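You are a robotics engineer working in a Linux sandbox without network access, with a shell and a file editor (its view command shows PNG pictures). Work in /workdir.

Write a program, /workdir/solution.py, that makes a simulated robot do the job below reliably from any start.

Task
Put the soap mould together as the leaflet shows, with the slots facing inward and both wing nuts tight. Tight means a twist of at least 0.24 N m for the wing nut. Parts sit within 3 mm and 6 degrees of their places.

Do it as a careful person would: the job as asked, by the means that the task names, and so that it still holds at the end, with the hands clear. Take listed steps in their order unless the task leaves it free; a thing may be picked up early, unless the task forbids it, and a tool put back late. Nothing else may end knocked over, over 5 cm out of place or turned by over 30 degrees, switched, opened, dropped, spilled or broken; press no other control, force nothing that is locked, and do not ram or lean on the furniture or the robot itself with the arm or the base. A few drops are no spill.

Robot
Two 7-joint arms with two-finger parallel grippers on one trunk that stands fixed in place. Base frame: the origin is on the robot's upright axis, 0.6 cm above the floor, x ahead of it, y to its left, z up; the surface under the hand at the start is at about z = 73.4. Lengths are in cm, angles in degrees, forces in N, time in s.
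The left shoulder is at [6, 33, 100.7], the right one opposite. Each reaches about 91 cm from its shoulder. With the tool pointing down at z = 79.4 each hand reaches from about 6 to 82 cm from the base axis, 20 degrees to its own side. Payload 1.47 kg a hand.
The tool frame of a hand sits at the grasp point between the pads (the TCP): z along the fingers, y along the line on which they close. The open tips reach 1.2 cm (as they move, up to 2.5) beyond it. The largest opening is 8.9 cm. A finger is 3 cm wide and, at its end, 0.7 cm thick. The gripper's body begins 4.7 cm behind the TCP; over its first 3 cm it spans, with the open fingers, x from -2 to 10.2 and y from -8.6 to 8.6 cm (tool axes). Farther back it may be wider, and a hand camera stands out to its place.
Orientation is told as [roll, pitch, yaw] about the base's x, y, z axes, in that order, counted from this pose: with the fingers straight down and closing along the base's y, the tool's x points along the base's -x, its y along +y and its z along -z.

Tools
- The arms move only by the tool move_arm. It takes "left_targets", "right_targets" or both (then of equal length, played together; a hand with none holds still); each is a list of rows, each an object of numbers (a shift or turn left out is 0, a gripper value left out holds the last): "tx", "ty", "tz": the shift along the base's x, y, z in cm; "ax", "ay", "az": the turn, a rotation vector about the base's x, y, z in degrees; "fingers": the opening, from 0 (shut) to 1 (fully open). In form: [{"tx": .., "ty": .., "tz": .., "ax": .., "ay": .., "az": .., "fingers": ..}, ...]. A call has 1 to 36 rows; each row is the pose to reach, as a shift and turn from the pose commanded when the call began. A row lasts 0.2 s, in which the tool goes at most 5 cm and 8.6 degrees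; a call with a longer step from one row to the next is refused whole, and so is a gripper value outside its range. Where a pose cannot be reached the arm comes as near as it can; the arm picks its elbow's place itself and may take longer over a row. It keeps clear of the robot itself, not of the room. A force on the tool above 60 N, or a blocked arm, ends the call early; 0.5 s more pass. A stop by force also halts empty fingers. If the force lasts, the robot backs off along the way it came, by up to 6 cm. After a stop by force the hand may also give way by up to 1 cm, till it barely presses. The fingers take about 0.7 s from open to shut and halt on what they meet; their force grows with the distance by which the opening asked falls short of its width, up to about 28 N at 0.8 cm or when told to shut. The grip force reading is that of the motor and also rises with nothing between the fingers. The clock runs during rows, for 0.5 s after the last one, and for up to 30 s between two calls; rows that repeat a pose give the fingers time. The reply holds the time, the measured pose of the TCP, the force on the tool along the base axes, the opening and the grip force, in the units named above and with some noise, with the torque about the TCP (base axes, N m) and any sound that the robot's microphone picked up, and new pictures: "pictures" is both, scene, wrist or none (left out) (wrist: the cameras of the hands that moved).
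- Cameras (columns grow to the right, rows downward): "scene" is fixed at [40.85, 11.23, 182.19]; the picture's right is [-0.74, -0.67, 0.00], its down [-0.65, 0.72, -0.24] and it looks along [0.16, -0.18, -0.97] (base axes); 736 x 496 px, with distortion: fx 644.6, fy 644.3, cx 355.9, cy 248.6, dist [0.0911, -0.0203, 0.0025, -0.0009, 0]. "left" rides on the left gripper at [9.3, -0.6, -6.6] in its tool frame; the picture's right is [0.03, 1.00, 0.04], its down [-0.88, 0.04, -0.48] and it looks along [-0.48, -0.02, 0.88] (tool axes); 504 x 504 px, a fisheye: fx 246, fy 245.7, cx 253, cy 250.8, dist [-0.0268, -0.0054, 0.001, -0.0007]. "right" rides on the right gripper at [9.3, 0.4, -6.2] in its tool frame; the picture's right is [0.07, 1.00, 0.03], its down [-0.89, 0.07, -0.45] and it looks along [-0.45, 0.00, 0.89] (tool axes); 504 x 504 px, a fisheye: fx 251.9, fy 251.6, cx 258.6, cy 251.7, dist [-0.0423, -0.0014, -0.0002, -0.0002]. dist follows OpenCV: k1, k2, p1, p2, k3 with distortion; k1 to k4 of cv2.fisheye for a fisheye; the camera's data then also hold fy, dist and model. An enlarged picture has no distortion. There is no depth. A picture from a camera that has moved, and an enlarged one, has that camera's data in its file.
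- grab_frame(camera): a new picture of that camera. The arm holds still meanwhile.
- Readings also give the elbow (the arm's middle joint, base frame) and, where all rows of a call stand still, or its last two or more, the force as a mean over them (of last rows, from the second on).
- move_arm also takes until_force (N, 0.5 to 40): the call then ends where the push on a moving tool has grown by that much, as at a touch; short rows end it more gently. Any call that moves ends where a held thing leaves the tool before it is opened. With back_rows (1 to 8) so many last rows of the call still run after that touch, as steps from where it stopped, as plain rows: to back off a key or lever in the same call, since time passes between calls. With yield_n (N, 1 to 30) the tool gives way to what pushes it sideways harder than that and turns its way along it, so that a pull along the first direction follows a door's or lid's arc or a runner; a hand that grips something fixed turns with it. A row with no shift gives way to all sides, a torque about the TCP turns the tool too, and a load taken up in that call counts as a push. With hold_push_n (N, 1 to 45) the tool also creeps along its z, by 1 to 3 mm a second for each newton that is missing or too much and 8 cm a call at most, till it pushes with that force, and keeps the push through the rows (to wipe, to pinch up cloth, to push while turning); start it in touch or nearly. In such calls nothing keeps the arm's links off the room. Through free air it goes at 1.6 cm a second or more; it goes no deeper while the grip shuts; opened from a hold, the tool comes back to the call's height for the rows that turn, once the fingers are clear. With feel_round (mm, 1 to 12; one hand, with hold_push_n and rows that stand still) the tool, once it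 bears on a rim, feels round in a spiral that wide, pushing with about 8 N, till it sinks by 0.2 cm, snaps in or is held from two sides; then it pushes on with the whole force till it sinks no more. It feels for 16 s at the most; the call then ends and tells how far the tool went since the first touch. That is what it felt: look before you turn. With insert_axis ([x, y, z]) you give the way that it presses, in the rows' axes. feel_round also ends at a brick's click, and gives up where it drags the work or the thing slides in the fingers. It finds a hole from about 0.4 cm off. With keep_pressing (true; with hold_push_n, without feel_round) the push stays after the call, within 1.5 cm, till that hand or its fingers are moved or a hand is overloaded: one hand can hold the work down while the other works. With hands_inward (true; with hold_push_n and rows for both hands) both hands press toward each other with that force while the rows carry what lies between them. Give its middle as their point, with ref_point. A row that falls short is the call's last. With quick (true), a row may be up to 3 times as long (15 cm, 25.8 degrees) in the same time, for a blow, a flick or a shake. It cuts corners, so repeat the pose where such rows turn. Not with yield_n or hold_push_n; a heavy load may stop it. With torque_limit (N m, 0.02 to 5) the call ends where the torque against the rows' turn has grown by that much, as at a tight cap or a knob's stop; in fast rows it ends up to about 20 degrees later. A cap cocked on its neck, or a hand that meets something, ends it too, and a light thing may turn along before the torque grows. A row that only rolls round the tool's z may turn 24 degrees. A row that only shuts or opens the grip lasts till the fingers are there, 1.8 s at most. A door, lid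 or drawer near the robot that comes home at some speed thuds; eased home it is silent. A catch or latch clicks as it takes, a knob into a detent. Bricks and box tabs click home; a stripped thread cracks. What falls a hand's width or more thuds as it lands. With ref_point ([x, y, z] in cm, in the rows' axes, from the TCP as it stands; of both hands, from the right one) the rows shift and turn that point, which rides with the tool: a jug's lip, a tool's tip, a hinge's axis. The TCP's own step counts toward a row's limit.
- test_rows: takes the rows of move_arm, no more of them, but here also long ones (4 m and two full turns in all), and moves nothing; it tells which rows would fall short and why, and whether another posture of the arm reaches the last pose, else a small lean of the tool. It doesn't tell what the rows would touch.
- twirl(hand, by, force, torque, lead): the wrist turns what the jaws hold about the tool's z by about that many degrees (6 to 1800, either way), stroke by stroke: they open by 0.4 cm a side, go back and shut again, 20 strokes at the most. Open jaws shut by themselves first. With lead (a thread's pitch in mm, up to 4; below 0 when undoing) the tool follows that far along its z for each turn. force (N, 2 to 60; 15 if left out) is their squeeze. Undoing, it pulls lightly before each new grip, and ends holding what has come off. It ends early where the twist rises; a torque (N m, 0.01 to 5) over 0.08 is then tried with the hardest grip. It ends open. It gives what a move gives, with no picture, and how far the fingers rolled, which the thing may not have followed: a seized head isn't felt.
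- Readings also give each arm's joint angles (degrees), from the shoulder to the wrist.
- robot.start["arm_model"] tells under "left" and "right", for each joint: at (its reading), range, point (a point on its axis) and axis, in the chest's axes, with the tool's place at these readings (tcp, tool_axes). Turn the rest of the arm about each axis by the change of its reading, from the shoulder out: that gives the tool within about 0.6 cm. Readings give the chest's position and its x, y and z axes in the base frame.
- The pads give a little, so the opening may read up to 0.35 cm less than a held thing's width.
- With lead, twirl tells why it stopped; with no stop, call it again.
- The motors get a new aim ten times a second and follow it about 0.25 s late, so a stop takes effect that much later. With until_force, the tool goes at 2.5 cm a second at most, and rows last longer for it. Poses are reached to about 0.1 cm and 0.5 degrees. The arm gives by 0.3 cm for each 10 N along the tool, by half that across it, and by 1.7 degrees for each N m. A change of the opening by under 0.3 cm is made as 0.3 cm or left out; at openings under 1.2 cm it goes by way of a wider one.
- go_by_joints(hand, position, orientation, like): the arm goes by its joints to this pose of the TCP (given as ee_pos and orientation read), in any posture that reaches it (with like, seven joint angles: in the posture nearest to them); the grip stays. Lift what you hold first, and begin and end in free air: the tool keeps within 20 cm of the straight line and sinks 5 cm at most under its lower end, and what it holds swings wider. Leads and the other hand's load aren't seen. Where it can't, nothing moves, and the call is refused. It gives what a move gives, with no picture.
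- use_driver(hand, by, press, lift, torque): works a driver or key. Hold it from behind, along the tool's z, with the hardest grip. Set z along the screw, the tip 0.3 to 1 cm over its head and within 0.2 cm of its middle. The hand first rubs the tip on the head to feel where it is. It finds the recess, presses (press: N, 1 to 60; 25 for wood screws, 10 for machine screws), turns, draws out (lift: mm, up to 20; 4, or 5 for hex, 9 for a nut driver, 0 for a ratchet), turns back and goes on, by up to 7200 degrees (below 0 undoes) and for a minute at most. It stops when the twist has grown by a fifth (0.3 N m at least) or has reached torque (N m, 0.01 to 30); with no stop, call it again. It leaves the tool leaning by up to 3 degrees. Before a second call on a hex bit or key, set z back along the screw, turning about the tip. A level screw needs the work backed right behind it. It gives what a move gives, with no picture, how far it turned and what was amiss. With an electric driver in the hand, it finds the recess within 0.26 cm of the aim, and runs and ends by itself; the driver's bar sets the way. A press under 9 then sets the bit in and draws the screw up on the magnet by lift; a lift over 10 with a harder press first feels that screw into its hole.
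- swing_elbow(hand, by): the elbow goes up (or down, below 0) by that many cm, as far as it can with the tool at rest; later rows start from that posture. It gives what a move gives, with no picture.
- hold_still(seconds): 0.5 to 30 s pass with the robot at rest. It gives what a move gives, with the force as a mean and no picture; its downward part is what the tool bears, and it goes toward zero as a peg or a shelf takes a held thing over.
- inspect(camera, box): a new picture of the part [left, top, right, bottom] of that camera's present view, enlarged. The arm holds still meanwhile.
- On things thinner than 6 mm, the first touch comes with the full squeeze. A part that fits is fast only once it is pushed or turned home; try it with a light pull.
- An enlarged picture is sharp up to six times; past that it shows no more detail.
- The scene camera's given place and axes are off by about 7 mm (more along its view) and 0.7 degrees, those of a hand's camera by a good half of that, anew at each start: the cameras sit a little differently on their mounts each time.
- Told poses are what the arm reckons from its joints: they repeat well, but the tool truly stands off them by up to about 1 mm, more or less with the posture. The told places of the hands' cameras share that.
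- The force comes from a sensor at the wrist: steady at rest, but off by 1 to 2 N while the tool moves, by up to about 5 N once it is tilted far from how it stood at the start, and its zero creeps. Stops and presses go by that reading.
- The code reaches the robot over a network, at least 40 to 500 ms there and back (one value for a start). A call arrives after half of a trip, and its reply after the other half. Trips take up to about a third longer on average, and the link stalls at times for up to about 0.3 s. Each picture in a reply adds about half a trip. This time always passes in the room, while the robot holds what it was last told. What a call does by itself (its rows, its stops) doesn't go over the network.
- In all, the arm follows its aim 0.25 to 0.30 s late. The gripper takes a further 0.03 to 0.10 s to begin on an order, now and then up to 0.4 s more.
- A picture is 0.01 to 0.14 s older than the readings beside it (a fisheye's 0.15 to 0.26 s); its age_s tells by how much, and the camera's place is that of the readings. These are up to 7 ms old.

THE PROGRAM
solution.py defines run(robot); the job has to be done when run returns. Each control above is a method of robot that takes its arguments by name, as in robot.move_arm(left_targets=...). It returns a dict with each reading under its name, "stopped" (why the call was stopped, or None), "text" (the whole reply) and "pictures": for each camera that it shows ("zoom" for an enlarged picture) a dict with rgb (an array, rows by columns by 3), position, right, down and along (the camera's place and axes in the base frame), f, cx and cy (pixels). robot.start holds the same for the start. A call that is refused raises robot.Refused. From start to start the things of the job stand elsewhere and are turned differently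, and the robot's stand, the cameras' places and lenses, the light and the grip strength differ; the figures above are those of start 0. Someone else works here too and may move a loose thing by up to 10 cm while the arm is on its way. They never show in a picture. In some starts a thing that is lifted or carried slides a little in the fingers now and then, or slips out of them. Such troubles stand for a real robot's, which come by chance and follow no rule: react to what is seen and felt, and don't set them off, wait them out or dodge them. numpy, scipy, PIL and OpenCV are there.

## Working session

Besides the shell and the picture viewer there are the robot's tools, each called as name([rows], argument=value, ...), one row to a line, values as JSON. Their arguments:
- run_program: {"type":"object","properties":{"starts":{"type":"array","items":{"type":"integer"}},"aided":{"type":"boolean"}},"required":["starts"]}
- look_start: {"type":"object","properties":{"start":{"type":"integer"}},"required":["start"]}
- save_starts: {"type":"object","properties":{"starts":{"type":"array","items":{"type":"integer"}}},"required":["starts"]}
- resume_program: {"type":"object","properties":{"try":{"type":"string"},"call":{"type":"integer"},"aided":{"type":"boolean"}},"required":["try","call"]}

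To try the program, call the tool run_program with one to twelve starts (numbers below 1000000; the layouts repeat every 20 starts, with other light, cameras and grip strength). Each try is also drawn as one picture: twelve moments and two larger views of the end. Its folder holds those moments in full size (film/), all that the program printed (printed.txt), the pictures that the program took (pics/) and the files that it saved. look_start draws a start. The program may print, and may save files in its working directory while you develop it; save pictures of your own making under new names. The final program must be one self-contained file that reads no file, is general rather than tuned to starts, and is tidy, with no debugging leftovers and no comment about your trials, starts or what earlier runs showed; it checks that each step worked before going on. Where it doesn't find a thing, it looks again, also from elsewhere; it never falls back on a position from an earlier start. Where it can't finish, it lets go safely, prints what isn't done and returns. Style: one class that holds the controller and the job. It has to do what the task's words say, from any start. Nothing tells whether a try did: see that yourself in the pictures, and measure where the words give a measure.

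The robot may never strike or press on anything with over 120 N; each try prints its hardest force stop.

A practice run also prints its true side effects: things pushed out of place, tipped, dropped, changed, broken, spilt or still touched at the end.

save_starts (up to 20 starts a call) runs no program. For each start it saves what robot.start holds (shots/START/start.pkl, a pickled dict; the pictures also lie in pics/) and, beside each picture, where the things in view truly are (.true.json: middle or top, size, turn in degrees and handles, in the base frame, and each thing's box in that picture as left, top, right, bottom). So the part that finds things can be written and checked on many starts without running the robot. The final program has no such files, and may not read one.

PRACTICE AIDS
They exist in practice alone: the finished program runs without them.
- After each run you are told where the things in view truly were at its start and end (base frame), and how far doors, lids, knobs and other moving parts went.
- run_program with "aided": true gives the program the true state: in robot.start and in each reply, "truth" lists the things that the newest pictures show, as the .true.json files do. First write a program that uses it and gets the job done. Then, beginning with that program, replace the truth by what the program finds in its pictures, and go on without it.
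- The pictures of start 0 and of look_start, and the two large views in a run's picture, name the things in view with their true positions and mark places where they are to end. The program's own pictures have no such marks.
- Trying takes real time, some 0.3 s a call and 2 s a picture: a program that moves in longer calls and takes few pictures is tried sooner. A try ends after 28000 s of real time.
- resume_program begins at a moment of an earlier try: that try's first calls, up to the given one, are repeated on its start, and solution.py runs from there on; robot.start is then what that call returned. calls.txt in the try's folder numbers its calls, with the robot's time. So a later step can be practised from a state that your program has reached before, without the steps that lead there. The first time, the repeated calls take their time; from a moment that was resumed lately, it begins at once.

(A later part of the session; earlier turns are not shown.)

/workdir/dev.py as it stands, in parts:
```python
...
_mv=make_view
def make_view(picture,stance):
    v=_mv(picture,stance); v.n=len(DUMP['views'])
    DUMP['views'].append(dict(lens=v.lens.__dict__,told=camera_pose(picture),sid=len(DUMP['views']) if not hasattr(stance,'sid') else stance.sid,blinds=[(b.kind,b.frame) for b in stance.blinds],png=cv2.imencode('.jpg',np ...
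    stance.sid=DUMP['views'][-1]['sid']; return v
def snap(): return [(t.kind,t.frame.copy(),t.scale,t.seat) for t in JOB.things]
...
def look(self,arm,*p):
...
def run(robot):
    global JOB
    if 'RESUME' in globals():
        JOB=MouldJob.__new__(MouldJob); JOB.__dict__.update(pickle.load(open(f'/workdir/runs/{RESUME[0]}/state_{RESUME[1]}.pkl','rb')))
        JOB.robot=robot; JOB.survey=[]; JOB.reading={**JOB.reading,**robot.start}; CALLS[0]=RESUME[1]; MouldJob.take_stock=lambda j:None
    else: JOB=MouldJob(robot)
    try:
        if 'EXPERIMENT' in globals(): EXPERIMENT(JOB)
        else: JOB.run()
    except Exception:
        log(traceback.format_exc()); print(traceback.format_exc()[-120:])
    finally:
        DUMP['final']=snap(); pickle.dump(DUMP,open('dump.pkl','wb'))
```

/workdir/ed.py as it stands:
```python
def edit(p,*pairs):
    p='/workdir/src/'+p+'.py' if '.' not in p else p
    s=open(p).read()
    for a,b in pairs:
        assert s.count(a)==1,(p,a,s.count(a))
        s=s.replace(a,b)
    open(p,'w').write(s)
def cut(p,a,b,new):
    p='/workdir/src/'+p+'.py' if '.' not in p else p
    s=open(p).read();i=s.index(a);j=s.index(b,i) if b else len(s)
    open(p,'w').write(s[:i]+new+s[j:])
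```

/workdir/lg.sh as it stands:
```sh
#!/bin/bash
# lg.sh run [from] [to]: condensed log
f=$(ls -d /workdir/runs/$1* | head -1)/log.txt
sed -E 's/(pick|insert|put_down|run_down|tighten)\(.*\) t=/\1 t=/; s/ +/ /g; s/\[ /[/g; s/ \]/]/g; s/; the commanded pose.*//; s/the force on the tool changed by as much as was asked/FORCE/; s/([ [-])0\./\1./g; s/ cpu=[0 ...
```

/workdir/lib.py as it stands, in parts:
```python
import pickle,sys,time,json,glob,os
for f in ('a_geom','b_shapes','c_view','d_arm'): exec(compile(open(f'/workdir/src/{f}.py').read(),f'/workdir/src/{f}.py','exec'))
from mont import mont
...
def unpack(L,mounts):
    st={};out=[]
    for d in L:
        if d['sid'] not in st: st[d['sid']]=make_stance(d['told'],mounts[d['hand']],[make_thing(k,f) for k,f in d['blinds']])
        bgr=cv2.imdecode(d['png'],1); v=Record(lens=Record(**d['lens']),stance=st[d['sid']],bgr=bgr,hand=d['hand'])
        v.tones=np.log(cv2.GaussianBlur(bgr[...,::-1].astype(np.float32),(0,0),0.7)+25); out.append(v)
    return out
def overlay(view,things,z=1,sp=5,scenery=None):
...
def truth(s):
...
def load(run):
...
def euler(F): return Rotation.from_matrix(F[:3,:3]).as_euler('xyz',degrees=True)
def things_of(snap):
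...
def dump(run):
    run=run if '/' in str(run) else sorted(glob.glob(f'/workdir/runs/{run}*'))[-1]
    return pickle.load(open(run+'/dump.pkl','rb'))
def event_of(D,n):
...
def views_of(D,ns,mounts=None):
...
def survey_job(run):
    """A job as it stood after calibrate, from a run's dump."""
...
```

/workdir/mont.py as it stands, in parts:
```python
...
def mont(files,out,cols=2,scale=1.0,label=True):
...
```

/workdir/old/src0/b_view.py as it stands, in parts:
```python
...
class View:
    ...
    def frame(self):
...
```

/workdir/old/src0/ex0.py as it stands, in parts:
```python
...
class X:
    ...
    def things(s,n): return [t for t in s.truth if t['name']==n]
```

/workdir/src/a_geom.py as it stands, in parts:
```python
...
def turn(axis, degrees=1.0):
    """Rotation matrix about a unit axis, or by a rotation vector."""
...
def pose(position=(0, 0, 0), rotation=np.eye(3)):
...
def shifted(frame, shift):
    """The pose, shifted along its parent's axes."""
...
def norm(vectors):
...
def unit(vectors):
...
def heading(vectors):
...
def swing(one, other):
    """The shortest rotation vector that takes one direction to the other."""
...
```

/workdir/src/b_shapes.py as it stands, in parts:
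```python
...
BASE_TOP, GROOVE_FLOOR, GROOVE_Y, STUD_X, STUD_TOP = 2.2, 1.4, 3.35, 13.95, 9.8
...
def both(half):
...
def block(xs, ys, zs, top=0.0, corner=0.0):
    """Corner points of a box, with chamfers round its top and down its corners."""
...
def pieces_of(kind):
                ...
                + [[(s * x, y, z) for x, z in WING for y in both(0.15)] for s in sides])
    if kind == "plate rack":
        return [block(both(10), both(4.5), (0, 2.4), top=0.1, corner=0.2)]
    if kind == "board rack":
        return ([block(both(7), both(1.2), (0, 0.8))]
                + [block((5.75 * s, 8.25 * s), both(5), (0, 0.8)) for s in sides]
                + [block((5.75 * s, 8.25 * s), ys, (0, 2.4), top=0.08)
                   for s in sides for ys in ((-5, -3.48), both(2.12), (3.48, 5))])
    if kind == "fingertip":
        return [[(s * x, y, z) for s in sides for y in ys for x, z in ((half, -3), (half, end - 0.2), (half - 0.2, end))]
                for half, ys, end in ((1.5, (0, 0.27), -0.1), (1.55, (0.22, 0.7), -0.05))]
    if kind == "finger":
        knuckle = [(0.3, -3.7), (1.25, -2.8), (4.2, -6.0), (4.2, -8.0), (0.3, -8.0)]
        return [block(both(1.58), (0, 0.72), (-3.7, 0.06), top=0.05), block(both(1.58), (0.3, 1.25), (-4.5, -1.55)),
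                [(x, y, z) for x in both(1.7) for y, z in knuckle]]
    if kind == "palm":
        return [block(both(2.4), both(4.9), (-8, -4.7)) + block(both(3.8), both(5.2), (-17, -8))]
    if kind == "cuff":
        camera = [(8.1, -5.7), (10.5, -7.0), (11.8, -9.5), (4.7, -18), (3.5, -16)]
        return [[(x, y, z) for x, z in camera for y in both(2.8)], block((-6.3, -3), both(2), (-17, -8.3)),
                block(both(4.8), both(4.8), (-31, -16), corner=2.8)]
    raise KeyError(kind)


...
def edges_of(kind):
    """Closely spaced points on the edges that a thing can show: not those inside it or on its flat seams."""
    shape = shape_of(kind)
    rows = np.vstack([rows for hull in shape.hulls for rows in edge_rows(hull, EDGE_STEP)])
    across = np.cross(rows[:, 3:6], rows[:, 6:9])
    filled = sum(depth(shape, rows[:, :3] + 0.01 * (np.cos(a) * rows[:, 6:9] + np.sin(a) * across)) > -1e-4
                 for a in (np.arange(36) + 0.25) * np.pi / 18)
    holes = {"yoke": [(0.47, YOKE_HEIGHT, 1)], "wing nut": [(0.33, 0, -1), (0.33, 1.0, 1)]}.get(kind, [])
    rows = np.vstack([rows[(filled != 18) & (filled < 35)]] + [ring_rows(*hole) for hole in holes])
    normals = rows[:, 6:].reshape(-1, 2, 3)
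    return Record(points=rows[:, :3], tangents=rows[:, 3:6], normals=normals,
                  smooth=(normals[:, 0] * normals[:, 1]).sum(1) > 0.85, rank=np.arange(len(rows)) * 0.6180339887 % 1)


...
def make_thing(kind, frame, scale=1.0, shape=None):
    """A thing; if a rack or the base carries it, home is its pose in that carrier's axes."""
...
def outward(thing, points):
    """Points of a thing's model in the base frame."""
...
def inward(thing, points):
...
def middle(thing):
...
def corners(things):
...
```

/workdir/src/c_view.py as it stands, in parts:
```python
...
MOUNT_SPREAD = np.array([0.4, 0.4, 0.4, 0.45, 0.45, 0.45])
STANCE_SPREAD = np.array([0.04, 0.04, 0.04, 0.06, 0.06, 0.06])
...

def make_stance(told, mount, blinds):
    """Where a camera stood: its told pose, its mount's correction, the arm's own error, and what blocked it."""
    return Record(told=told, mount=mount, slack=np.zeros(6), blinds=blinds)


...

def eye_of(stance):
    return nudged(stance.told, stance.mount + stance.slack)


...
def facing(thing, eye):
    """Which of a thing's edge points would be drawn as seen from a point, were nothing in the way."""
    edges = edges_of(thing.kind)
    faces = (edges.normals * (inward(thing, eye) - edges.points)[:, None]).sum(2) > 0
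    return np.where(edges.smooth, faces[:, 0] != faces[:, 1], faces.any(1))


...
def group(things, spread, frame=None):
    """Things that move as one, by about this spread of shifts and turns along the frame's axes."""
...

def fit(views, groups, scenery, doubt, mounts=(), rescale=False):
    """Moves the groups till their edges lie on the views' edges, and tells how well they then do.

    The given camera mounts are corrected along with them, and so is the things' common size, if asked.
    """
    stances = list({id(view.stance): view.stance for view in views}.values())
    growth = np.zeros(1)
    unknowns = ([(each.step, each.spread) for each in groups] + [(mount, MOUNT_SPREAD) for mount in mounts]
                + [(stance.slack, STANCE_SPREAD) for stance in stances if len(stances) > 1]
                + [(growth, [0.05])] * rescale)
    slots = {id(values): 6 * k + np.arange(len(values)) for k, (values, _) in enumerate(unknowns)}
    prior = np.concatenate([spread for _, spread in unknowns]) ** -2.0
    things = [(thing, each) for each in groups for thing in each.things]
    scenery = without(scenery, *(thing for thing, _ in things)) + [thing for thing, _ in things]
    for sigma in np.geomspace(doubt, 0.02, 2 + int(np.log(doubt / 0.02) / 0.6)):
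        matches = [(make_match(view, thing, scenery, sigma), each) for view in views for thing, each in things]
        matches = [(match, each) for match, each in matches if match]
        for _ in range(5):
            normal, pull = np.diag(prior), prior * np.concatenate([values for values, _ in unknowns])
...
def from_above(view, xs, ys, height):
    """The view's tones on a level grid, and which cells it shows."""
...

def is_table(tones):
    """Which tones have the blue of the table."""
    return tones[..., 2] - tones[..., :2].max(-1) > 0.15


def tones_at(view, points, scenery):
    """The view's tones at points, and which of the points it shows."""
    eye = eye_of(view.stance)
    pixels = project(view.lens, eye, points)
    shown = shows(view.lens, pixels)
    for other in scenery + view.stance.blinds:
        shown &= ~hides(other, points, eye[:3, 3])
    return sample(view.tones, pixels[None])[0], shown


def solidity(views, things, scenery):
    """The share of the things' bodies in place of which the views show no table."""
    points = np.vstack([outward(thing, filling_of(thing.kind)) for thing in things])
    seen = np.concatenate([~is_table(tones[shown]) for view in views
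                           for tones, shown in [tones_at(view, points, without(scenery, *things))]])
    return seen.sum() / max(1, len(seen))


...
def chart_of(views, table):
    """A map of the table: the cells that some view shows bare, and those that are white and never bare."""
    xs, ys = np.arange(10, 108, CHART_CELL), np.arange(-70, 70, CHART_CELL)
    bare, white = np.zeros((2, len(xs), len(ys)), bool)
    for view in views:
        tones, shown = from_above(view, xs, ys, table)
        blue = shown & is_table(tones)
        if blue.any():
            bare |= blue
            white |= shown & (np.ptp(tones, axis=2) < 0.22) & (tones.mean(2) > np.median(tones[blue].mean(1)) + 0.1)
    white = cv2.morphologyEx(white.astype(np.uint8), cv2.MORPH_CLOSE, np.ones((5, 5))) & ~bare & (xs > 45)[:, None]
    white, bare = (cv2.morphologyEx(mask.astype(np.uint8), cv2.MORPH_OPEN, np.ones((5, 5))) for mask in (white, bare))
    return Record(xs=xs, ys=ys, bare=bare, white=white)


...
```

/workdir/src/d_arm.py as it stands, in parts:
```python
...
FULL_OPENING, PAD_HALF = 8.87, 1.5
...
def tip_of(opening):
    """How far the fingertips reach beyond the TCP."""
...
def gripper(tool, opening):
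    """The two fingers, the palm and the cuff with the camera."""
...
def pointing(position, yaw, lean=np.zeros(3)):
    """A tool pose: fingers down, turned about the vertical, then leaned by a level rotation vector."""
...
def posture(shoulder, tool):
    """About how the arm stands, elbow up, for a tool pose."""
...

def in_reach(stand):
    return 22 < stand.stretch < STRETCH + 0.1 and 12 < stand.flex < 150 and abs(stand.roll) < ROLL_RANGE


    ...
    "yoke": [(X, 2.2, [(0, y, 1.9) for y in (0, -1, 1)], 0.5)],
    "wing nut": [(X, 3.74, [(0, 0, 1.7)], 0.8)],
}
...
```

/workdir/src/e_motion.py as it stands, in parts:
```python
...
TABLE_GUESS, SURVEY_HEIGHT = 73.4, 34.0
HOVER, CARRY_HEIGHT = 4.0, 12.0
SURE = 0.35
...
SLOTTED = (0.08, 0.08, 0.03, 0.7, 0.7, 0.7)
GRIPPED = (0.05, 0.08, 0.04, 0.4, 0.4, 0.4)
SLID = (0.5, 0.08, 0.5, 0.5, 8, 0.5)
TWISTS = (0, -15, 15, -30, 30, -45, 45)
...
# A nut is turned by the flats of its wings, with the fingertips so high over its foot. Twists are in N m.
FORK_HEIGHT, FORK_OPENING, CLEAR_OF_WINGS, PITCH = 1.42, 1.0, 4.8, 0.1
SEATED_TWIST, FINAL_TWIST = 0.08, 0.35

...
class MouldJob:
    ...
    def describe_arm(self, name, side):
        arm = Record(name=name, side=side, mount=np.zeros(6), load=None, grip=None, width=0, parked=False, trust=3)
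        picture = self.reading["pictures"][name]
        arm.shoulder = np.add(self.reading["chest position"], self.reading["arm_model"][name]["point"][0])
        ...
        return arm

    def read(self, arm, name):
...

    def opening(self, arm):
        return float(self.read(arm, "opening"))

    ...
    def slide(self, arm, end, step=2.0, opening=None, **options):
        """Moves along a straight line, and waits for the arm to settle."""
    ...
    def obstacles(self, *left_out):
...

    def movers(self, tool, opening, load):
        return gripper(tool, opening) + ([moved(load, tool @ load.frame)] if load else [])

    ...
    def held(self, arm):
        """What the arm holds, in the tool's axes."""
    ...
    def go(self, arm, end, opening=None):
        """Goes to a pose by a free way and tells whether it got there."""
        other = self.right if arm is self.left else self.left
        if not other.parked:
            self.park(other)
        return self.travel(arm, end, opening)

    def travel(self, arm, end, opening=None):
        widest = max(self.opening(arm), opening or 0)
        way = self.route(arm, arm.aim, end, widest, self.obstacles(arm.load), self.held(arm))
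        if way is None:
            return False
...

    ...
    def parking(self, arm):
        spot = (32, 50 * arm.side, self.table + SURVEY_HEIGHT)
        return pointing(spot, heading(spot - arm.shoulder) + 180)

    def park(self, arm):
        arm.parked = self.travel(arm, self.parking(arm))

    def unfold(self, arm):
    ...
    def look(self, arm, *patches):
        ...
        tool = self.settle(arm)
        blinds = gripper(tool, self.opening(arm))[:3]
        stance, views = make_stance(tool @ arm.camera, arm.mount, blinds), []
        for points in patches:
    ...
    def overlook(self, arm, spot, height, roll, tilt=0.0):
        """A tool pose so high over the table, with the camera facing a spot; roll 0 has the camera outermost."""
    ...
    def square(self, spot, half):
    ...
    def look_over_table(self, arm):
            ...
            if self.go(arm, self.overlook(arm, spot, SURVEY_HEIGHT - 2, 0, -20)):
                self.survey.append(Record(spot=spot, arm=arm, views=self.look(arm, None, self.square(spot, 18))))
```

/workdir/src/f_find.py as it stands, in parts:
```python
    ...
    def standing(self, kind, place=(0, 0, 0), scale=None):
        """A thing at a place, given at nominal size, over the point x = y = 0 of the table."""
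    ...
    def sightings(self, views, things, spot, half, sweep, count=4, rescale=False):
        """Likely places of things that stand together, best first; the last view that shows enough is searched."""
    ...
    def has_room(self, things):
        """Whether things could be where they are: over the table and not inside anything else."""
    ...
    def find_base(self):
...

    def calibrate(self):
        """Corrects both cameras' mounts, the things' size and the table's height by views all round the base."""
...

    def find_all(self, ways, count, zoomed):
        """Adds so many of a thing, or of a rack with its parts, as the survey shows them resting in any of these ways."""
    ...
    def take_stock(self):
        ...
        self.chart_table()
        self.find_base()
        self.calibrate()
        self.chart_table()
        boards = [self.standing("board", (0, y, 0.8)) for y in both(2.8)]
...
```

View /workdir/v/a.png

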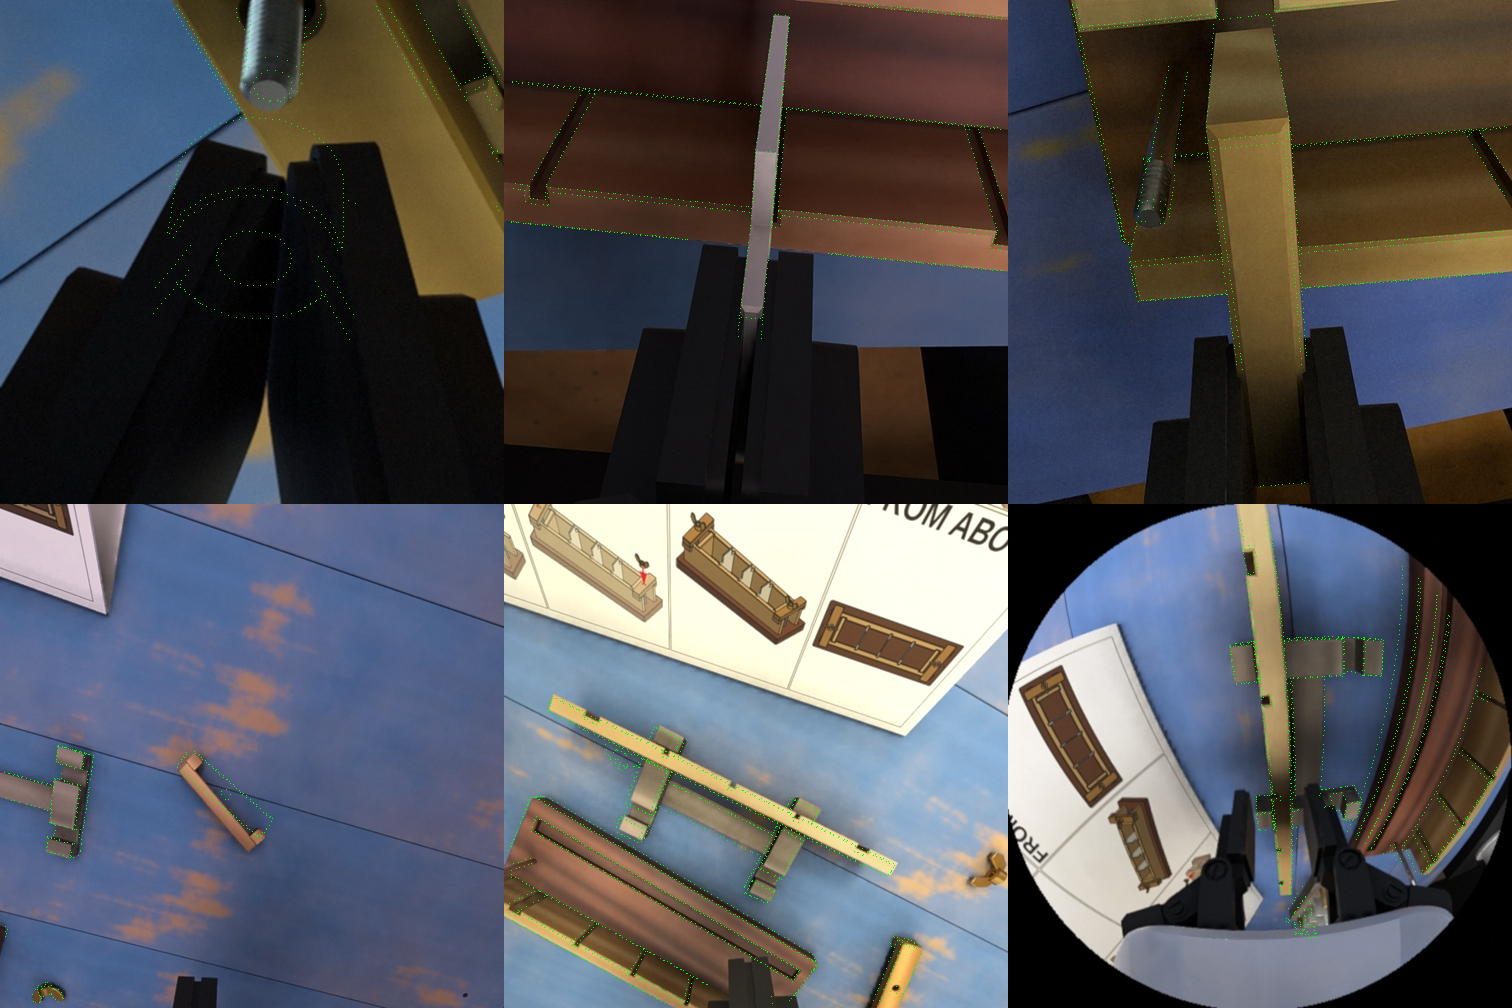

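```bash
cd /workdir && sed -n '360,368p' runs/020_start14/calls.txt | cut -c1-330; for s in 1 2 4 5 6 7 13 14; do ./lg.sh 020_start$s 1 9 200 | grep -E "calibrate ->"; done; ./lg.sh 020_start4 1 8 200; ls runs/020_start14/film | head -20
```

```text
360 708.3 s move_arm
361 710.8 s move_arm
362 711.9 s move_arm
363 714.6 s move_arm
364 718.1 s move_arm
365 719.1 s swing_elbow
366 720.4 s move_arm
367 721.5 s hold_still
368 721.7 s grab_frame
7: calibrate -> None table 74.15 scale .9872 [-.1 .43 .41 .35 .18 .43] [-.35 -.12 -.27 .17 .41 .06] base<[51.7 -4.6 74.15][-. -. 103.2]>
7: calibrate -> None table 74.33 scale .9407 [.19 .19 .14 .08 .03 .05] [-.12 -.31 .42 -.06 .26 .06] base<[45.05 21.87 74.33][.1 -.2 88.2]>
7: calibrate -> None table 74.14 scale .9851 [-.23 .23 .73 -.2 .22 .06] [.12 -.44 1.01 .09 .08 -.09] base<[44.13 -3.23 74.14][-.2 .1 80.6]>
7: calibrate -> None table 73.85 scale .9889 [-.01 .06 .71 -.04 -.25 .39] [-.65 -.07 -.72 -.16 .21 -.5] base<[46.68 5.48 73.85][-.1 . 110.5]>
7: calibrate -> None table 74.33 scale .9356 [-.02 .07 -. .53 -.15 -.43] [.04 .17 -.51 .15 .34 .09] base<[46.7 -4.52 74.33][. -. 86.7]>
7: calibrate -> None table 74.00 scale .9684 [.08 .38 .2 .05 -.92 -.24] [.03 .2 .17 -.3 . .08] base<[40.65 -9.52 74.][.1 .1 88.1]>
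7: calibrate -> None table 73.43 scale .9976 [-.09 .07 .69 .02 .15 .] [.34 .32 -.61 -.21 .33 -.68] base<[46.52 9.03 73.43][.1 -.1 80.2]>
7: calibrate -> None table 73.78 scale .9844 [.33 .33 .05 .33 -.03 -.03] [.04 .01 -.33 -.09 -.13 .57] base<[56.43 3.18 73.78][-.1 -.2 69.1]>
1: take_stock() t=0 call=0
2: calibrate() t=61 call=46
3: sight_fingers(right) t=116 call=71
4: sight_fingers -> None [.12 -.44 1.01 .09 .08 -.09] base z 73.16 step ('0.16', array([-.07, -.1 , .14, . , -. , -.]))
5: sight_fingers(left) t=188 call=106
6: sight_fingers -> None [-.23 .23 .73 -.2 .22 .06] base z 74.69 step ('0.29', array([-.02, .04, -.14, . , . , -.]))
7: calibrate -> None table 74.14 scale .9851 [-.23 .23 .73 -.2 .22 .06] [.12 -.44 1.01 .09 .08 -.09] base<[44.13 -3.23 74.14][-.2 .1 80.6]>
8: take_stock -> None base<[44.13 -3.23 74.14][-.2 .1 80.6]>
00_0s.png
01_26s.png
02_50s.png
03_86s.png
04_119s.png
05_150s.png
06_188s.png
07_279s.png
08_355s.png
09_483s.png
10_602s.png
11_722s.png
```

```bash
cd /workdir && for s in 1 2 4 5 7 13 14; do echo -n "== $s "; ./lg.sh 020_start$s | awk '/ place\(/{sub(/.*place\(/,"");sub(/\).*/,"");printf "; %s",$0} /lower ->/{printf " %.2f",$4} /MISHAP/{sub(/.*MISHAP/,"");printf " <%s>",substr($0,2,14)} /feel|sank/{printf " feel"} /check_seat ->/{printf " cs%s,%s",$4,$5}'; echo; done; python3 - <<'EOF'
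exec(open('/workdir/lib.py').read())
np.set_printoptions(precision=1)
for s in range(20):
    T=truth(s);o=[]
    for rk,names in (('board rack',('slotted board',)),('divider rack',('end board','white divider'))):
        r=[t for t in T if t['name']==rk]
        if not r: o.append('-');continue
        R=turn(Z,r[0]['yaw']);P=[(t['name'][0],(np.array(t['centre'])-r[0]['centre'])@R) for t in T if t['name'] in names]
        o.append(' '.join(f"{p[0]:.1f}" for n,p in P) if rk[0]=='b' else ''.join(n for n,p in sorted(P,key=lambda x:x[1][0]))+f" {max(abs(p[1]) for n,p in P):.1f}")
    print(s,*o,[t['tilt'] for t in T if t['name'] in('wing nut','wooden yoke')],end=' | ')
EOF
```

```text
== 1 ; board -0.04 cs[.433,.194; board -0.01 cs[.391,.295; end board 1.76 cs[.486,.0976; end board 1.80 cs[.454,.106; divider 0.16 cs[.732,.0259; divider 0.52 cs[.804,.0392; divider 0.78 cs[.781,.0121; yoke 0.02 cs[.577,.0286; yoke -0.03 cs[.615,.0425; wing nut 0.27 0.63 cs[.675,.0224; wing nut 0.31 0.72 <it does not co>
== 2 ; board -0.06 cs[.586,.0758; board 0.26 cs[.584,.07; end board 1.84 cs[.503,.0883; end board 1.84 cs[.497,.0931; divider 0.84 0.83 0.92 0.88 0.90 0.91 0.80 cs[.797,.0443; divider 0.54 cs[.651,.0483; divider 0.06 cs[.775,.0159; yoke -0.03 cs[.624,.0425; yoke <it slipped out> <it slipped out>
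== 4 ; board 0.01 cs[.494,.119; board <it slipped out> <it slipped out> 0.74 0.03 cs[.471,.0701; end board 1.85 cs[.467,.0964; end board <it sits badly > <it sits badly >
== 5 ; board 0.02 cs[.482,.0885; board 1.05 1.00 0.48 0.17 cs[.331,.289; end board 1.81 cs[.59,.106; end board <it sits badly > <it sits badly >
== 7 ; board 0.00 cs[.37,.166; board 0.01 cs[.329,.346; end board 3.17 cs[.555,.0935; end board 1.45 cs[.573,.136; divider 0.12 cs[.667,.0217; divider 0.01 cs[.747,.0438; divider 0.09 cs[.721,.0121; yoke 0.01 cs[.576,.0421; yoke 0.19 cs[.541,.0401; wing nut 0.20 <it slipped out> <it slipped out> 0.41 cs[.628,.051; wing nut 0.20 0.42 cs[.599,.0501
== 13 ; board -0.05 cs[.522,.0721; board -0.04 cs[.567,.0668; end board 1.76 cs[.495,.115; end board <it sits badly > <it sits badly >
== 14 ; board -0.02 cs[.437,.236; board 0.01 cs[.35,.184; end board 1.79 cs[.486,.128; end board 1.85 cs[.467,.124; divider 0.16 cs[.704,.0134; divider 0.10 cs[.645,.0186; divider 0.14 cs[.681,.0178; yoke 0.14 cs[.566,.0276; yoke -0.01 cs[.583,.0156; wing nut 0.11 <it has moved> <it sits badly > <it sits badly >
0 -0.0 0.0 ewwwe 0.1 [0, 0, 90, 90] | 1 0.1 0.0 ewwwe 0.1 [0, 0, 90, 90] | 2 -0.0 0.0 ewwwe 0.1 [0, 0, 90, 90] | 3 -0.0 -0.0 - [0, 0, 90, 90] | 4 -0.1 -0.0 ewwwe 0.1 [0, 0, 90, 90] | 5 - ewwwe 0.1 [0, 0, 90, 90] | 6 0.0 -1.4 ewwwe 0.1 [0, 0, 90, 90] | 7 -0.0 0.0 ewwwe 0.1 [0, 0, 90, 90] | 8 -0.1 -0.0 ewwwe 0.1 [0, 0, 90, 90] | 9 -0.0 -1.0 ewwwe 0.1 [0, 0, 90, 90] | 10 0.8 0.1 ewwwe 0.1 [0, 0, 90, 90] | 11 -0.0 0.0 ewwwe 0.1 [0, 0, 90, 90] | 12 0.0 -0.0 ewwwe 0.1 [0, 0, 90, 90] | 13 -0.0 0.0 0.1 eewwwe 0.1 [0, 0, 90, 90] | 14 -0.0 -0.1 ewwwe 0.1 [0, 0, 90, 90] | 15 -0.0 0.0 ewwwe 0.1 [0, 0, 90, 90] | 16 -0.6 0.0 ewwwe 0.1 [0, 0, 90, 90] | 17 -0.1 -0.0 ewwwe 0.0 [0, 0, 90, 90] | 18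 -0.1 -0.0 ewwwe 0.1 [0, 0, 90, 90] | 19 -0.1 -0.0 ewwwe 0.1 [0, 0, 90, 90] | 
```

```bash
cd /workdir && ./lg.sh 020_start7 22 52 150 | grep -E "score|check"; cat > t2.py <<'EOF'
exec(open('/workdir/lib.py').read())
ims=[]
for s,n in ((7,50),(7,51),(7,48)):
    D=dump(f'runs/020_start{s}');v=views_of(D,[n])[0];ims.append(overlay(v,things_of(event_of(D,n)['after'])))
mont(ims,'v/a.png',3,1)
EOF
python3 t2.py
```

```text
26: score [v38 v39] board rack 3 .49 moved [.07 -.05 .02] [-.01 .09 -.27]
27: score [v38 v39] board 1 .48 moved [.05 . .04] [.04 -.42 .01]
31: score [v40 v41 v42] board 1 .49 moved [.01 -.02 .01] [.08 .04 .07]
32: score [v40 v41 v42] board 1 .46 moved [-.1 -.01 .19] [.1 1.39 .06]
33: score [v40 v41 v42] board 1 .47 moved [-.09 -.02 .19] [.08 1.36 .06]
34: score [v40 v41 v42] base 1 .65 moved [.07 -.02 .01] [-.53 .23 -.12]
37: score [v43 v44] base 2 .58 moved [-.07 -.04 .02] [.03 .12 -.06]
38: score [v43 v44] board 1 .37 moved [-.01 .03 .25] [.22 .67 -.11]
39: check_seat -> [.37 .166 [-.01 .03 .26]] 
43: score [v45 v46] board rack 2 .46 moved [-.09 -. .04] [-.16 -.14 .01]
44: score [v45 v46] board 1 .54 moved [-.04 -.02 .02] [-.24 .38 .01]
48: score [v47 v48 v49] board 1 .46 moved [.01 -.01 .] [-.03 -.16 .04]
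49: score [v47 v48 v49] board 1 .46 moved [.14 -.01 .16] [-.01 -1.52 .04]
50: score [v47 v48 v49] board 1 .47 moved [.09 -.01 .1] [-.02 -.96 .03]
51: score [v47 v48 v49] base 2 .63 moved [-.02 -.03 -.03] [.03 . .03]
```

View /workdir/v/a.png

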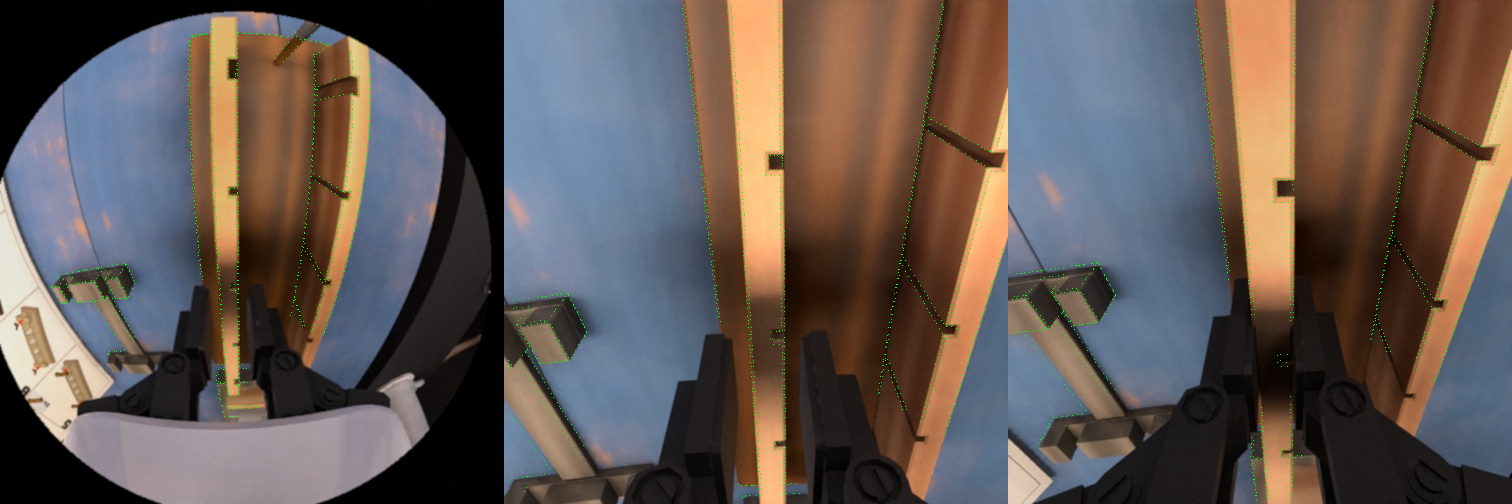

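```bash
cd /workdir && cp -r src old/src_020 && python3 - <<'EOF'
from ed import *
edit('b_shapes',("""    if kind == "fingertip":
        return [[(s * x, y, z) for s in sides for y in ys for x, z in ((half, -3), (half, end - 0.2), (half - 0.2, end))]
                for half, ys, end in ((1.5, (0, 0.27), -0.1), (1.55, (0.22, 0.7), -0.05))]
""",""),
("""    raise KeyError(kind)""","""    if kind == "forearm":
        return [block(both(5.5), both(5.5), (-6, 41), corner=3.2)]
    raise KeyError(kind)"""),
("""    \"\"\"Closely spaced points on the edges that a thing can show: not those inside it or on its flat seams.\"\"\"
""","""    \"\"\"Closely spaced points on the edges that a thing can show: not those inside it or on its flat seams.

    Within the outline a blunt edge never shows, and a chamfer's upper edge only from the chamfer's side (aspect).
    \"\"\"
"""),
("""    return Record(points=rows[:, :3], tangents=rows[:, 3:6], normals=normals,
                  smooth=(normals[:, 0] * normals[:, 1]).sum(1) > 0.85, rank=np.arange(len(rows)) * 0.6180339887 % 1)
""","""    bluntness, aspects = normals.prod(1).sum(1), normals.sum(1)
    aspects[(bluntness > 0.6) & (aspects[:, 2] > 1.5), 2] = 0
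    aspects[bluntness > 0.85] = 0
    return Record(points=rows[:, :3], tangents=rows[:, 3:6], normals=normals, aspects=aspects,
                  rank=np.arange(len(rows)) * 0.6180339887 % 1)
"""))
edit('c_view',("""    faces = (edges.normals * (inward(thing, eye) - edges.points)[:, None]).sum(2) > 0
    return np.where(edges.smooth, faces[:, 0] != faces[:, 1], faces.any(1))
""","""    rays = inward(thing, eye) - edges.points
    faces = (edges.normals * rays[:, None]).sum(2) > 0
    return np.where(faces.all(1), (edges.aspects * rays).sum(1) > 0, faces.any(1))
"""),
("def fit(views, groups, scenery, doubt, mounts=(), rescale=False):","def fit(views, groups, scenery, doubt, cameras=(), rescale=False):"),
("""    The given camera mounts are corrected along with them, and so is the things' common size, if asked.
    \"\"\"
    stances = list({id(view.stance): view.stance for view in views}.values())
    growth = np.zeros(1)
    unknowns = ([(each.step, each.spread) for each in groups] + [(mount, MOUNT_SPREAD) for mount in mounts]
                + [(stance.slack, STANCE_SPREAD) for stance in stances if len(stances) > 1]
                + [(growth, [0.05])] * rescale)
""","""    Corrections of cameras, given with their spreads, are found along with that, and the things' size, if asked.
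    \"\"\"
    stances, growth = stances_of(views), np.zeros(1)
    unknowns = [(each.step, each.spread) for each in groups] + list(cameras) + [(growth, [0.05])] * rescale
"""),
("""def eye_of(stance):""","""def stances_of(views):
    return list({id(view.stance): view.stance for view in views}.values())


def eye_of(stance):"""))
edit('d_arm',("""def in_reach(stand):""","""def limbs(shoulder, tool, opening):
    \"\"\"The gripper and the forearm.\"\"\"
    wrist, *_, elbow = posture(shoulder, tool).links
    return gripper(tool, opening) + [make_thing("forearm", pose(wrist, turn(swing(Z, elbow - wrist))))]


def in_reach(stand):"""),
('"wing nut": [(X, 3.74, [(0, 0, 1.7)], 0.8)],','"wing nut": [(X, 3.74, [(0, 0, 1.7)], 1.1)],'))
edit('e_motion',("""    def opening(self, arm):""","""    def other(self, arm):
        return self.right if arm is self.left else self.left

    def opening(self, arm):"""),
("""    def movers(self, tool""","""    def body(self, arm):
        return limbs(arm.shoulder, self.tool(arm), self.opening(arm))

    def movers(self, tool"""),
("""        other = self.right if arm is self.left else self.left
        if not other.parked:
            self.park(other)
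""","""        self.park(self.other(arm))
"""),
("""widest, self.obstacles(arm.load), self.held(arm))""","""widest, self.obstacles(arm.load) + self.body(self.other(arm)), self.held(arm))"""),
("""        spot = (32, 50 * arm.side, self.table + SURVEY_HEIGHT)
        return pointing(spot, heading(spot - arm.shoulder) + 180)

    def park(self, arm):
        arm.parked = self.travel(arm, self.parking(arm))
""","""        \"\"\"A tool pose out of the other arm's way, from which the camera watches the mould once that is found.\"\"\"
        spot = (32, 50 * arm.side, self.table + SURVEY_HEIGHT)
        if self.base is None:
            return pointing(spot, heading(spot - arm.shoulder) + 180)
        ahead = unit((middle(self.base) - spot) * [1, 1, 0])
        return pointing(spot - 6 * Z, heading(ahead), 35 * np.cross(ahead, Z))

    def park(self, arm):
        if not arm.parked:
            arm.parked = self.travel(arm, self.parking(arm), None if arm.load else FULL_OPENING)
"""),
("""        blinds = gripper(tool, self.opening(arm))[:3]
""","""        blinds = self.body(arm)[:3] + self.body(self.other(arm)) * (not self.other(arm).parked)
"""),
("""GRIPPED = (0.05, 0.08, 0.04, 0.4, 0.4, 0.4)
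SLID = (0.5, 0.08, 0.5, 0.5, 8, 0.5)""","""FELT = (1, 1, 0.005, 0.3, 0.3, 3)
GRIPPED = (0.5, 0.1, 0.5, 0.7, 8, 0.7)"""),
("FORK_HEIGHT, FORK_OPENING, CLEAR_OF_WINGS, PITCH = 1.42,","FORK_HEIGHT, FORK_OPENING, CLEAR_OF_WINGS, PITCH = 1.5,"),
("SEATED_TWIST, FINAL_TWIST = 0.08, 0.35","SEATED_TWIST, FINAL_TWIST = 0.08, 0.38"))
cut('f_find','    def calibrate(self):','    def find_all(','''    def feel_base(self):
        """Finds the height of the base's top with the fingertips."""
        top = outward(self.base, (0, 0, BASE_TOP))
        arm = min(self.arms, key=lambda arm: norm(top - arm.shoulder))
        tool = pointing(top + tip_of(0) * Z, heading(top - arm.shoulder) + 180)
        if not self.go(arm, shifted(tool, 3.5 * Z), 0) or self.slide(arm, shifted(tool, -3.5 * Z), 0.22, until_force=4):
            raise RuntimeError("the base cannot be felt where it is seen")
        self.base.frame = shifted(self.base.frame, (self.tool(arm)[2, 3] - tool[2, 3]) * Z)
        self.slide(arm, shifted(arm.aim, HOVER * Z))

    def calibrate(self):
        """Corrects both cameras' mounts and the things' size by views all round the base."""
        views, points = [], corners([self.base])
        along = inward(self.base, points)[:, 0]
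        halves = [np.vstack([points[side * along > 0], middle(self.base)]) for side in (-1, 1)]
        for arm in sorted(self.arms, key=lambda arm: arm.parked):
            own = [station.views[0] for station in self.survey if station.arm is arm]
            for height, roll, tilt in ((32, -125, 12), (17, -45, -12), (30, 40, -25), (17, 125, 8), (17, 0, 5)):
                if self.go(arm, self.overlook(arm, middle(self.base), height, roll, tilt), FULL_OPENING):
                    own += self.look(arm, *halves)
                    self.adjust(own, [arm], 0.6)
            views += own
        if self.adjust(views, self.arms, 0.3) < SURE:
            raise RuntimeError("the views of the base do not agree")
        self.table, self.scale = self.base.frame[2, 3], self.base.scale

    def adjust(self, views, arms, doubt):
        cameras = [(arm.mount, MOUNT_SPREAD) for arm in arms] + [(each.slack, STANCE_SPREAD) for each in stances_of(views)]
        base = group([self.base], FELT, pose(outward(self.base, (0, 0, BASE_TOP))))
        return fit(views, [base], self.screens, doubt, cameras, rescale=True)

''')
edit('f_find',("""        self.find_base()
        self.calibrate()""","""        self.find_base()
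        self.feel_base()
        self.calibrate()"""))
EOF
cat > t2.py <<'EOF'
exec(open('/workdir/lib.py').read())
np.set_printoptions(precision=2)
for run in sys.argv[1:]:
    j,D=survey_job(run);T=truth(int(run.split('start')[1]));t0=time.time()
    F=[e for st in j.survey for e in j.sightings(st.views[:1],[j.standing('board',(0,0,0.8))],st.spot,18,180)]
    F.sort(key=lambda e:-e.score)
    B=[t for t in T if t['name']=='slotted board']
    print(run,' '.join(f"{e.score:.2f}/{min((round(float(norm(np.array(t['centre'])[:2]-middle(e.things[0])[:2])),1),k) for k,t in enumerate(B))}" for e in F[:9] if j.has_room(e.things)),f'{time.time()-t0:.0f}s')
EOF
export OMP_NUM_THREADS=1; python3 t2.py runs/020_start{6,1,2} & python3 t2.py runs/020_start{13,14,5}; wait
```

```text
runs/020_start6  3s
runs/020_start1 0.55/(0.1, 1) 0.51/(0.0, 0) 0.48/(0.1, 1) 0.33/(2.7, 1) 0.30/(2.5, 1) 2s
runs/020_start2 0.55/(0.1, 0) 0.51/(0.2, 1) 0.50/(2.3, 1) 0.24/(3.7, 0) 2s
runs/020_start13 0.53/(0.1, 1) 0.49/(0.1, 0) 0.48/(2.5, 2) 3s
runs/020_start14 0.55/(0.2, 0) 0.50/(0.2, 0) 0.48/(0.0, 1) 0.41/(2.5, 0) 0.29/(3.7, 0) 2s
runs/020_start5 0.53/(0.2, 1) 0.48/(0.1, 1) 0.44/(0.1, 0) 0.28/(2.5, 1) 3s
```

```bash
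cd /workdir && cat > t2.py <<'EOF'
exec(open('/workdir/lib.py').read())
j,D=survey_job('runs/020_start6');print(j.table_edge.tolist(),j.screens[0].frame[:3,3],euler(j.screens[0].frame))
c=cv2.resize(np.dstack([j.chart.bare*255,j.chart.white*255,j.chart.white*0])[::-1,::-1],(504,504))
mont([c,j.survey[2].views[0].bgr,j.survey[6].views[0].bgr],'v/a.png',3,.8)
EOF
python3 t2.py
```

```text
[[35.5, 37.0], [38.5, 37.0], [43.5, 26.0], [40.0, -16.0], [34.0, -15.5], [29.5, 6.5], [30.5, 30.5]] [75.    10.75  74.332] [0.    0.    2.064]
```

View /workdir/v/a.png

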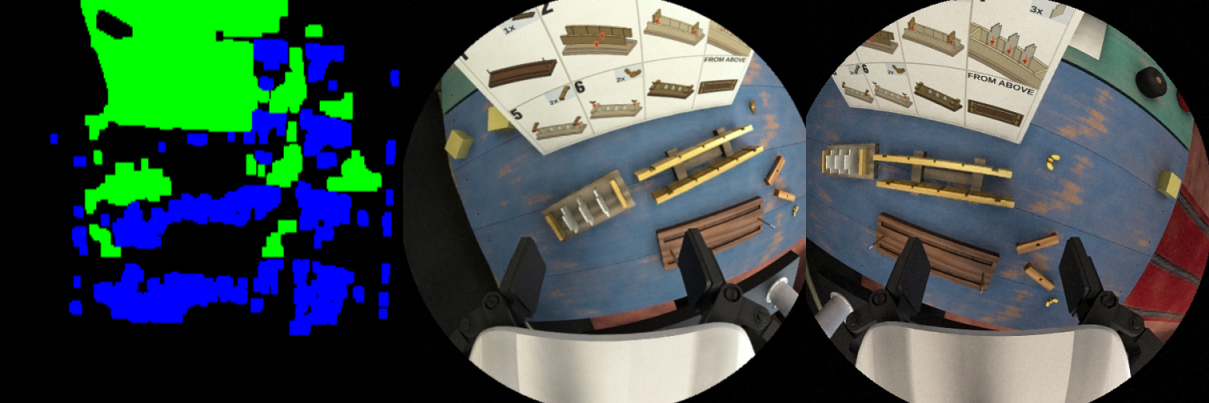

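```bash
cd /workdir && cat > t2.py <<'EOF'
exec(open('/workdir/lib.py').read())
np.set_printoptions(precision=2)
for s in (1,2,4,5,6,7,13,14):
    j,D=survey_job(f'runs/020_start{s}');o=[];T=truth(s)
    for a in (0,1):
        V=[st.views[0] for st in j.survey[4*a:4*a+4]]
        g=np.array([(x,y,j.table) for x in range(32,72,1) for y in range(-50,50,1)],float)
        t=np.vstack([(lambda t,m:t[m])(*tones_at(v,g,[])) for v in V]);br=t[:,2]-t[:,0];bg=t[:,2]-t[:,1]
        L=outward(j.screens[0],[(0.42*z,y,z) for z in range(2,12) for y in range(-12,12)])
        l=np.vstack([(lambda t,m:t[m])(*tones_at(v,L,[])) for v in V])
        P=np.array([np.add(x['centre'],(0,0,z)) for x in T if 'white' in x['name'] for z in (0,1,2)])
        d=np.vstack([(lambda t,m:t[m])(*tones_at(v,P,[])) for v in V])
        o.append(f"{np.percentile(br,[25,35,50,65,90])} bg {np.percentile(bg,65):.2f} leaf {np.median(l[:,2]-l[:,0]):.2f} div {np.percentile(d[:,2]-d[:,0],75) if len(d) else 0:.2f}")
    print(s,*o)
EOF
python3 t2.py | sed -E 's/0\./\./g; s/ +/ /g'
```

```text
1 [-.16 .08 .32 .38 .46] bg .27 leaf -.01 div -.07 [-.07 .16 .35 .4 .48] bg .28 leaf .03 div -.01
2 [-.25 .01 .27 .34 .44] bg .20 leaf -.08 div -.12 [-.19 .14 .34 .4 .52] bg .23 leaf .01 div -.04
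4 [-.15 .05 .28 .34 .42] bg .23 leaf -.05 div -.12 [-.08 .1 .34 .4 .49] bg .26 leaf -.04 div -.04
5 [-.24 . .14 .19 .27] bg .20 leaf -.20 div -.18 [-.16 .08 .19 .24 .32] bg .27 leaf -.18 div -.14
6 [-.17 .13 .26 .3 .36] bg .13 leaf -.10 div -.11 [-.12 .16 .25 .29 .35] bg .15 leaf -.12 div -.12
7 [-.2 .03 .2 .26 .34] bg .18 leaf -.07 div -.21 [-.13 .05 .27 .33 .4 ] bg .22 leaf -.03 div -.09
13 [-.23 .07 .25 .31 .41] bg .24 leaf -.17 div -.15 [-.05 .22 .32 .39 .5 ] bg .29 leaf -.11 div -.09
14 [-.36 -.16 .26 .43 .58] bg .27 leaf -.02 div -.01 [-.15 -.01 .3 .4 .51] bg .19 leaf -.04 div -.00
```

```bash
cd /workdir && python3 - <<'EOF'
from ed import *
cut('c_view','def make_stance(','def make_view(','''def make_stance(told, rig, blinds):
    """Where a hand's camera stood: its told pose, the arm's error there, and what blocked its sight."""
    return Record(told=told, mount=rig.mount, blue=rig.blue, slack=np.zeros(6), blinds=blinds)


''')
cut('c_view','def is_table(','def tones_at(','''def blueness(tones):
    return tones[..., 2:] - tones[..., :2]


def is_table(view, tones):
    """Which tones have about the blue that the table has for this view's camera."""
    return (blueness(tones) > np.maximum(view.stance.blue - (0.2, 0.15), (0.05, 0.02))).all(-1)


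''')
edit('c_view',("~is_table(tones[shown])","~is_table(view, tones[shown])"),("shown & is_table(tones)","shown & is_table(view, tones)"),("np.ptp(tones, axis=2) < 0.22","np.ptp(tones, axis=2) < 0.3"))
edit('e_motion',("make_stance(tool @ arm.camera, arm.mount, blinds)","make_stance(tool @ arm.camera, arm, blinds)"),
("arm = Record(name=name, side=side, mount=np.zeros(6), load=None, grip=None, width=0, parked=False, trust=3)","arm = Record(name=name, side=side, mount=np.zeros(6), blue=np.zeros(2), load=None, parked=False, trust=3)"),
("""views=self.look(arm, None, self.square(spot, 18))))
""","""views=self.look(arm, None, self.square(spot, 18))))
        maps = [from_above(station.views[0], np.arange(32, 72), np.arange(-50, 50), self.table)
                for station in self.survey if station.arm is arm]
        if not maps:
            raise RuntimeError(f"the {arm.name} hand cannot look over the table")
        arm.blue[:] = np.percentile(np.vstack([blueness(tones[shown]) for tones, shown in maps]), 65, axis=0)
"""))
edit('/workdir/lib.py',("make_stance(d['told'],mounts[d['hand']],","make_stance(d['told'],Record(mount=mounts[d['hand']],blue=BLUE[d['hand']]),"),
("""    return pickle.load(open(run+'/dump.pkl','rb'))""","""    D=pickle.load(open(run+'/dump.pkl','rb'))
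    if 'blue' in D: BLUE.update(D['blue']);return D
    for k,h in enumerate(('left','right')):
        M=[from_above(v,np.arange(32,72),np.arange(-50,50),73.4) for v in views_of(D,range(8*k,8*k+8,2))]
        BLUE[h]=np.percentile(np.vstack([blueness(t[s]) for t,s in M]),65,axis=0)
    return D
BLUE=dict(left=np.zeros(2),right=np.zeros(2))"""))
edit('/workdir/dev.py',("DUMP['final']=snap();","DUMP['blue']={a.name:a.blue for a in JOB.arms};DUMP['final']=snap();"))
EOF
cat > t2.py <<'EOF'
exec(open('/workdir/lib.py').read())
ims=[]
for s in (1,2,4,5,6,7,13,14):
    j,D=survey_job(f'runs/020_start{s}')
    c=np.dstack([j.chart.bare*255,j.chart.white*255,j.chart.white*0]).copy()
    px=lambda P:np.round((P[:,:2]-[10,-70])*2).astype(np.int32)[:,::-1]
    cv2.polylines(c,[px(j.table_edge)],True,(255,255,255));cv2.polylines(c,[cv2.convexHull(px(corners(j.screens)).copy())],True,(0,0,255))
    ims.append(cv2.resize(c[::-1,::-1],(504,504)))
mont(ims,'v/a.png',4,.5)
EOF
python3 t2.py; export OMP_NUM_THREADS=1; python3 t1.py runs/020_start{6,5} & python3 t1.py runs/020_start{7,2}; wait
```

```text
Traceback (most recent call last):
  File "/workdir/t1.py", line 17, in <module>
    j.arms=[];j.take_stock();print(run)
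              ~~~~~~~~~~~~^^
  File "cls", line 370, in take_stock
  File "cls", line 322, in feel_base
ValueError: min() iterable argument is empty
Traceback (most recent call last):
  File "/workdir/t1.py", line 17, in <module>
    j.arms=[];j.take_stock();print(run)
              ~~~~~~~~~~~~^^
  File "cls", line 370, in take_stock
  File "cls", line 322, in feel_base
ValueError: min() iterable argument is empty
```

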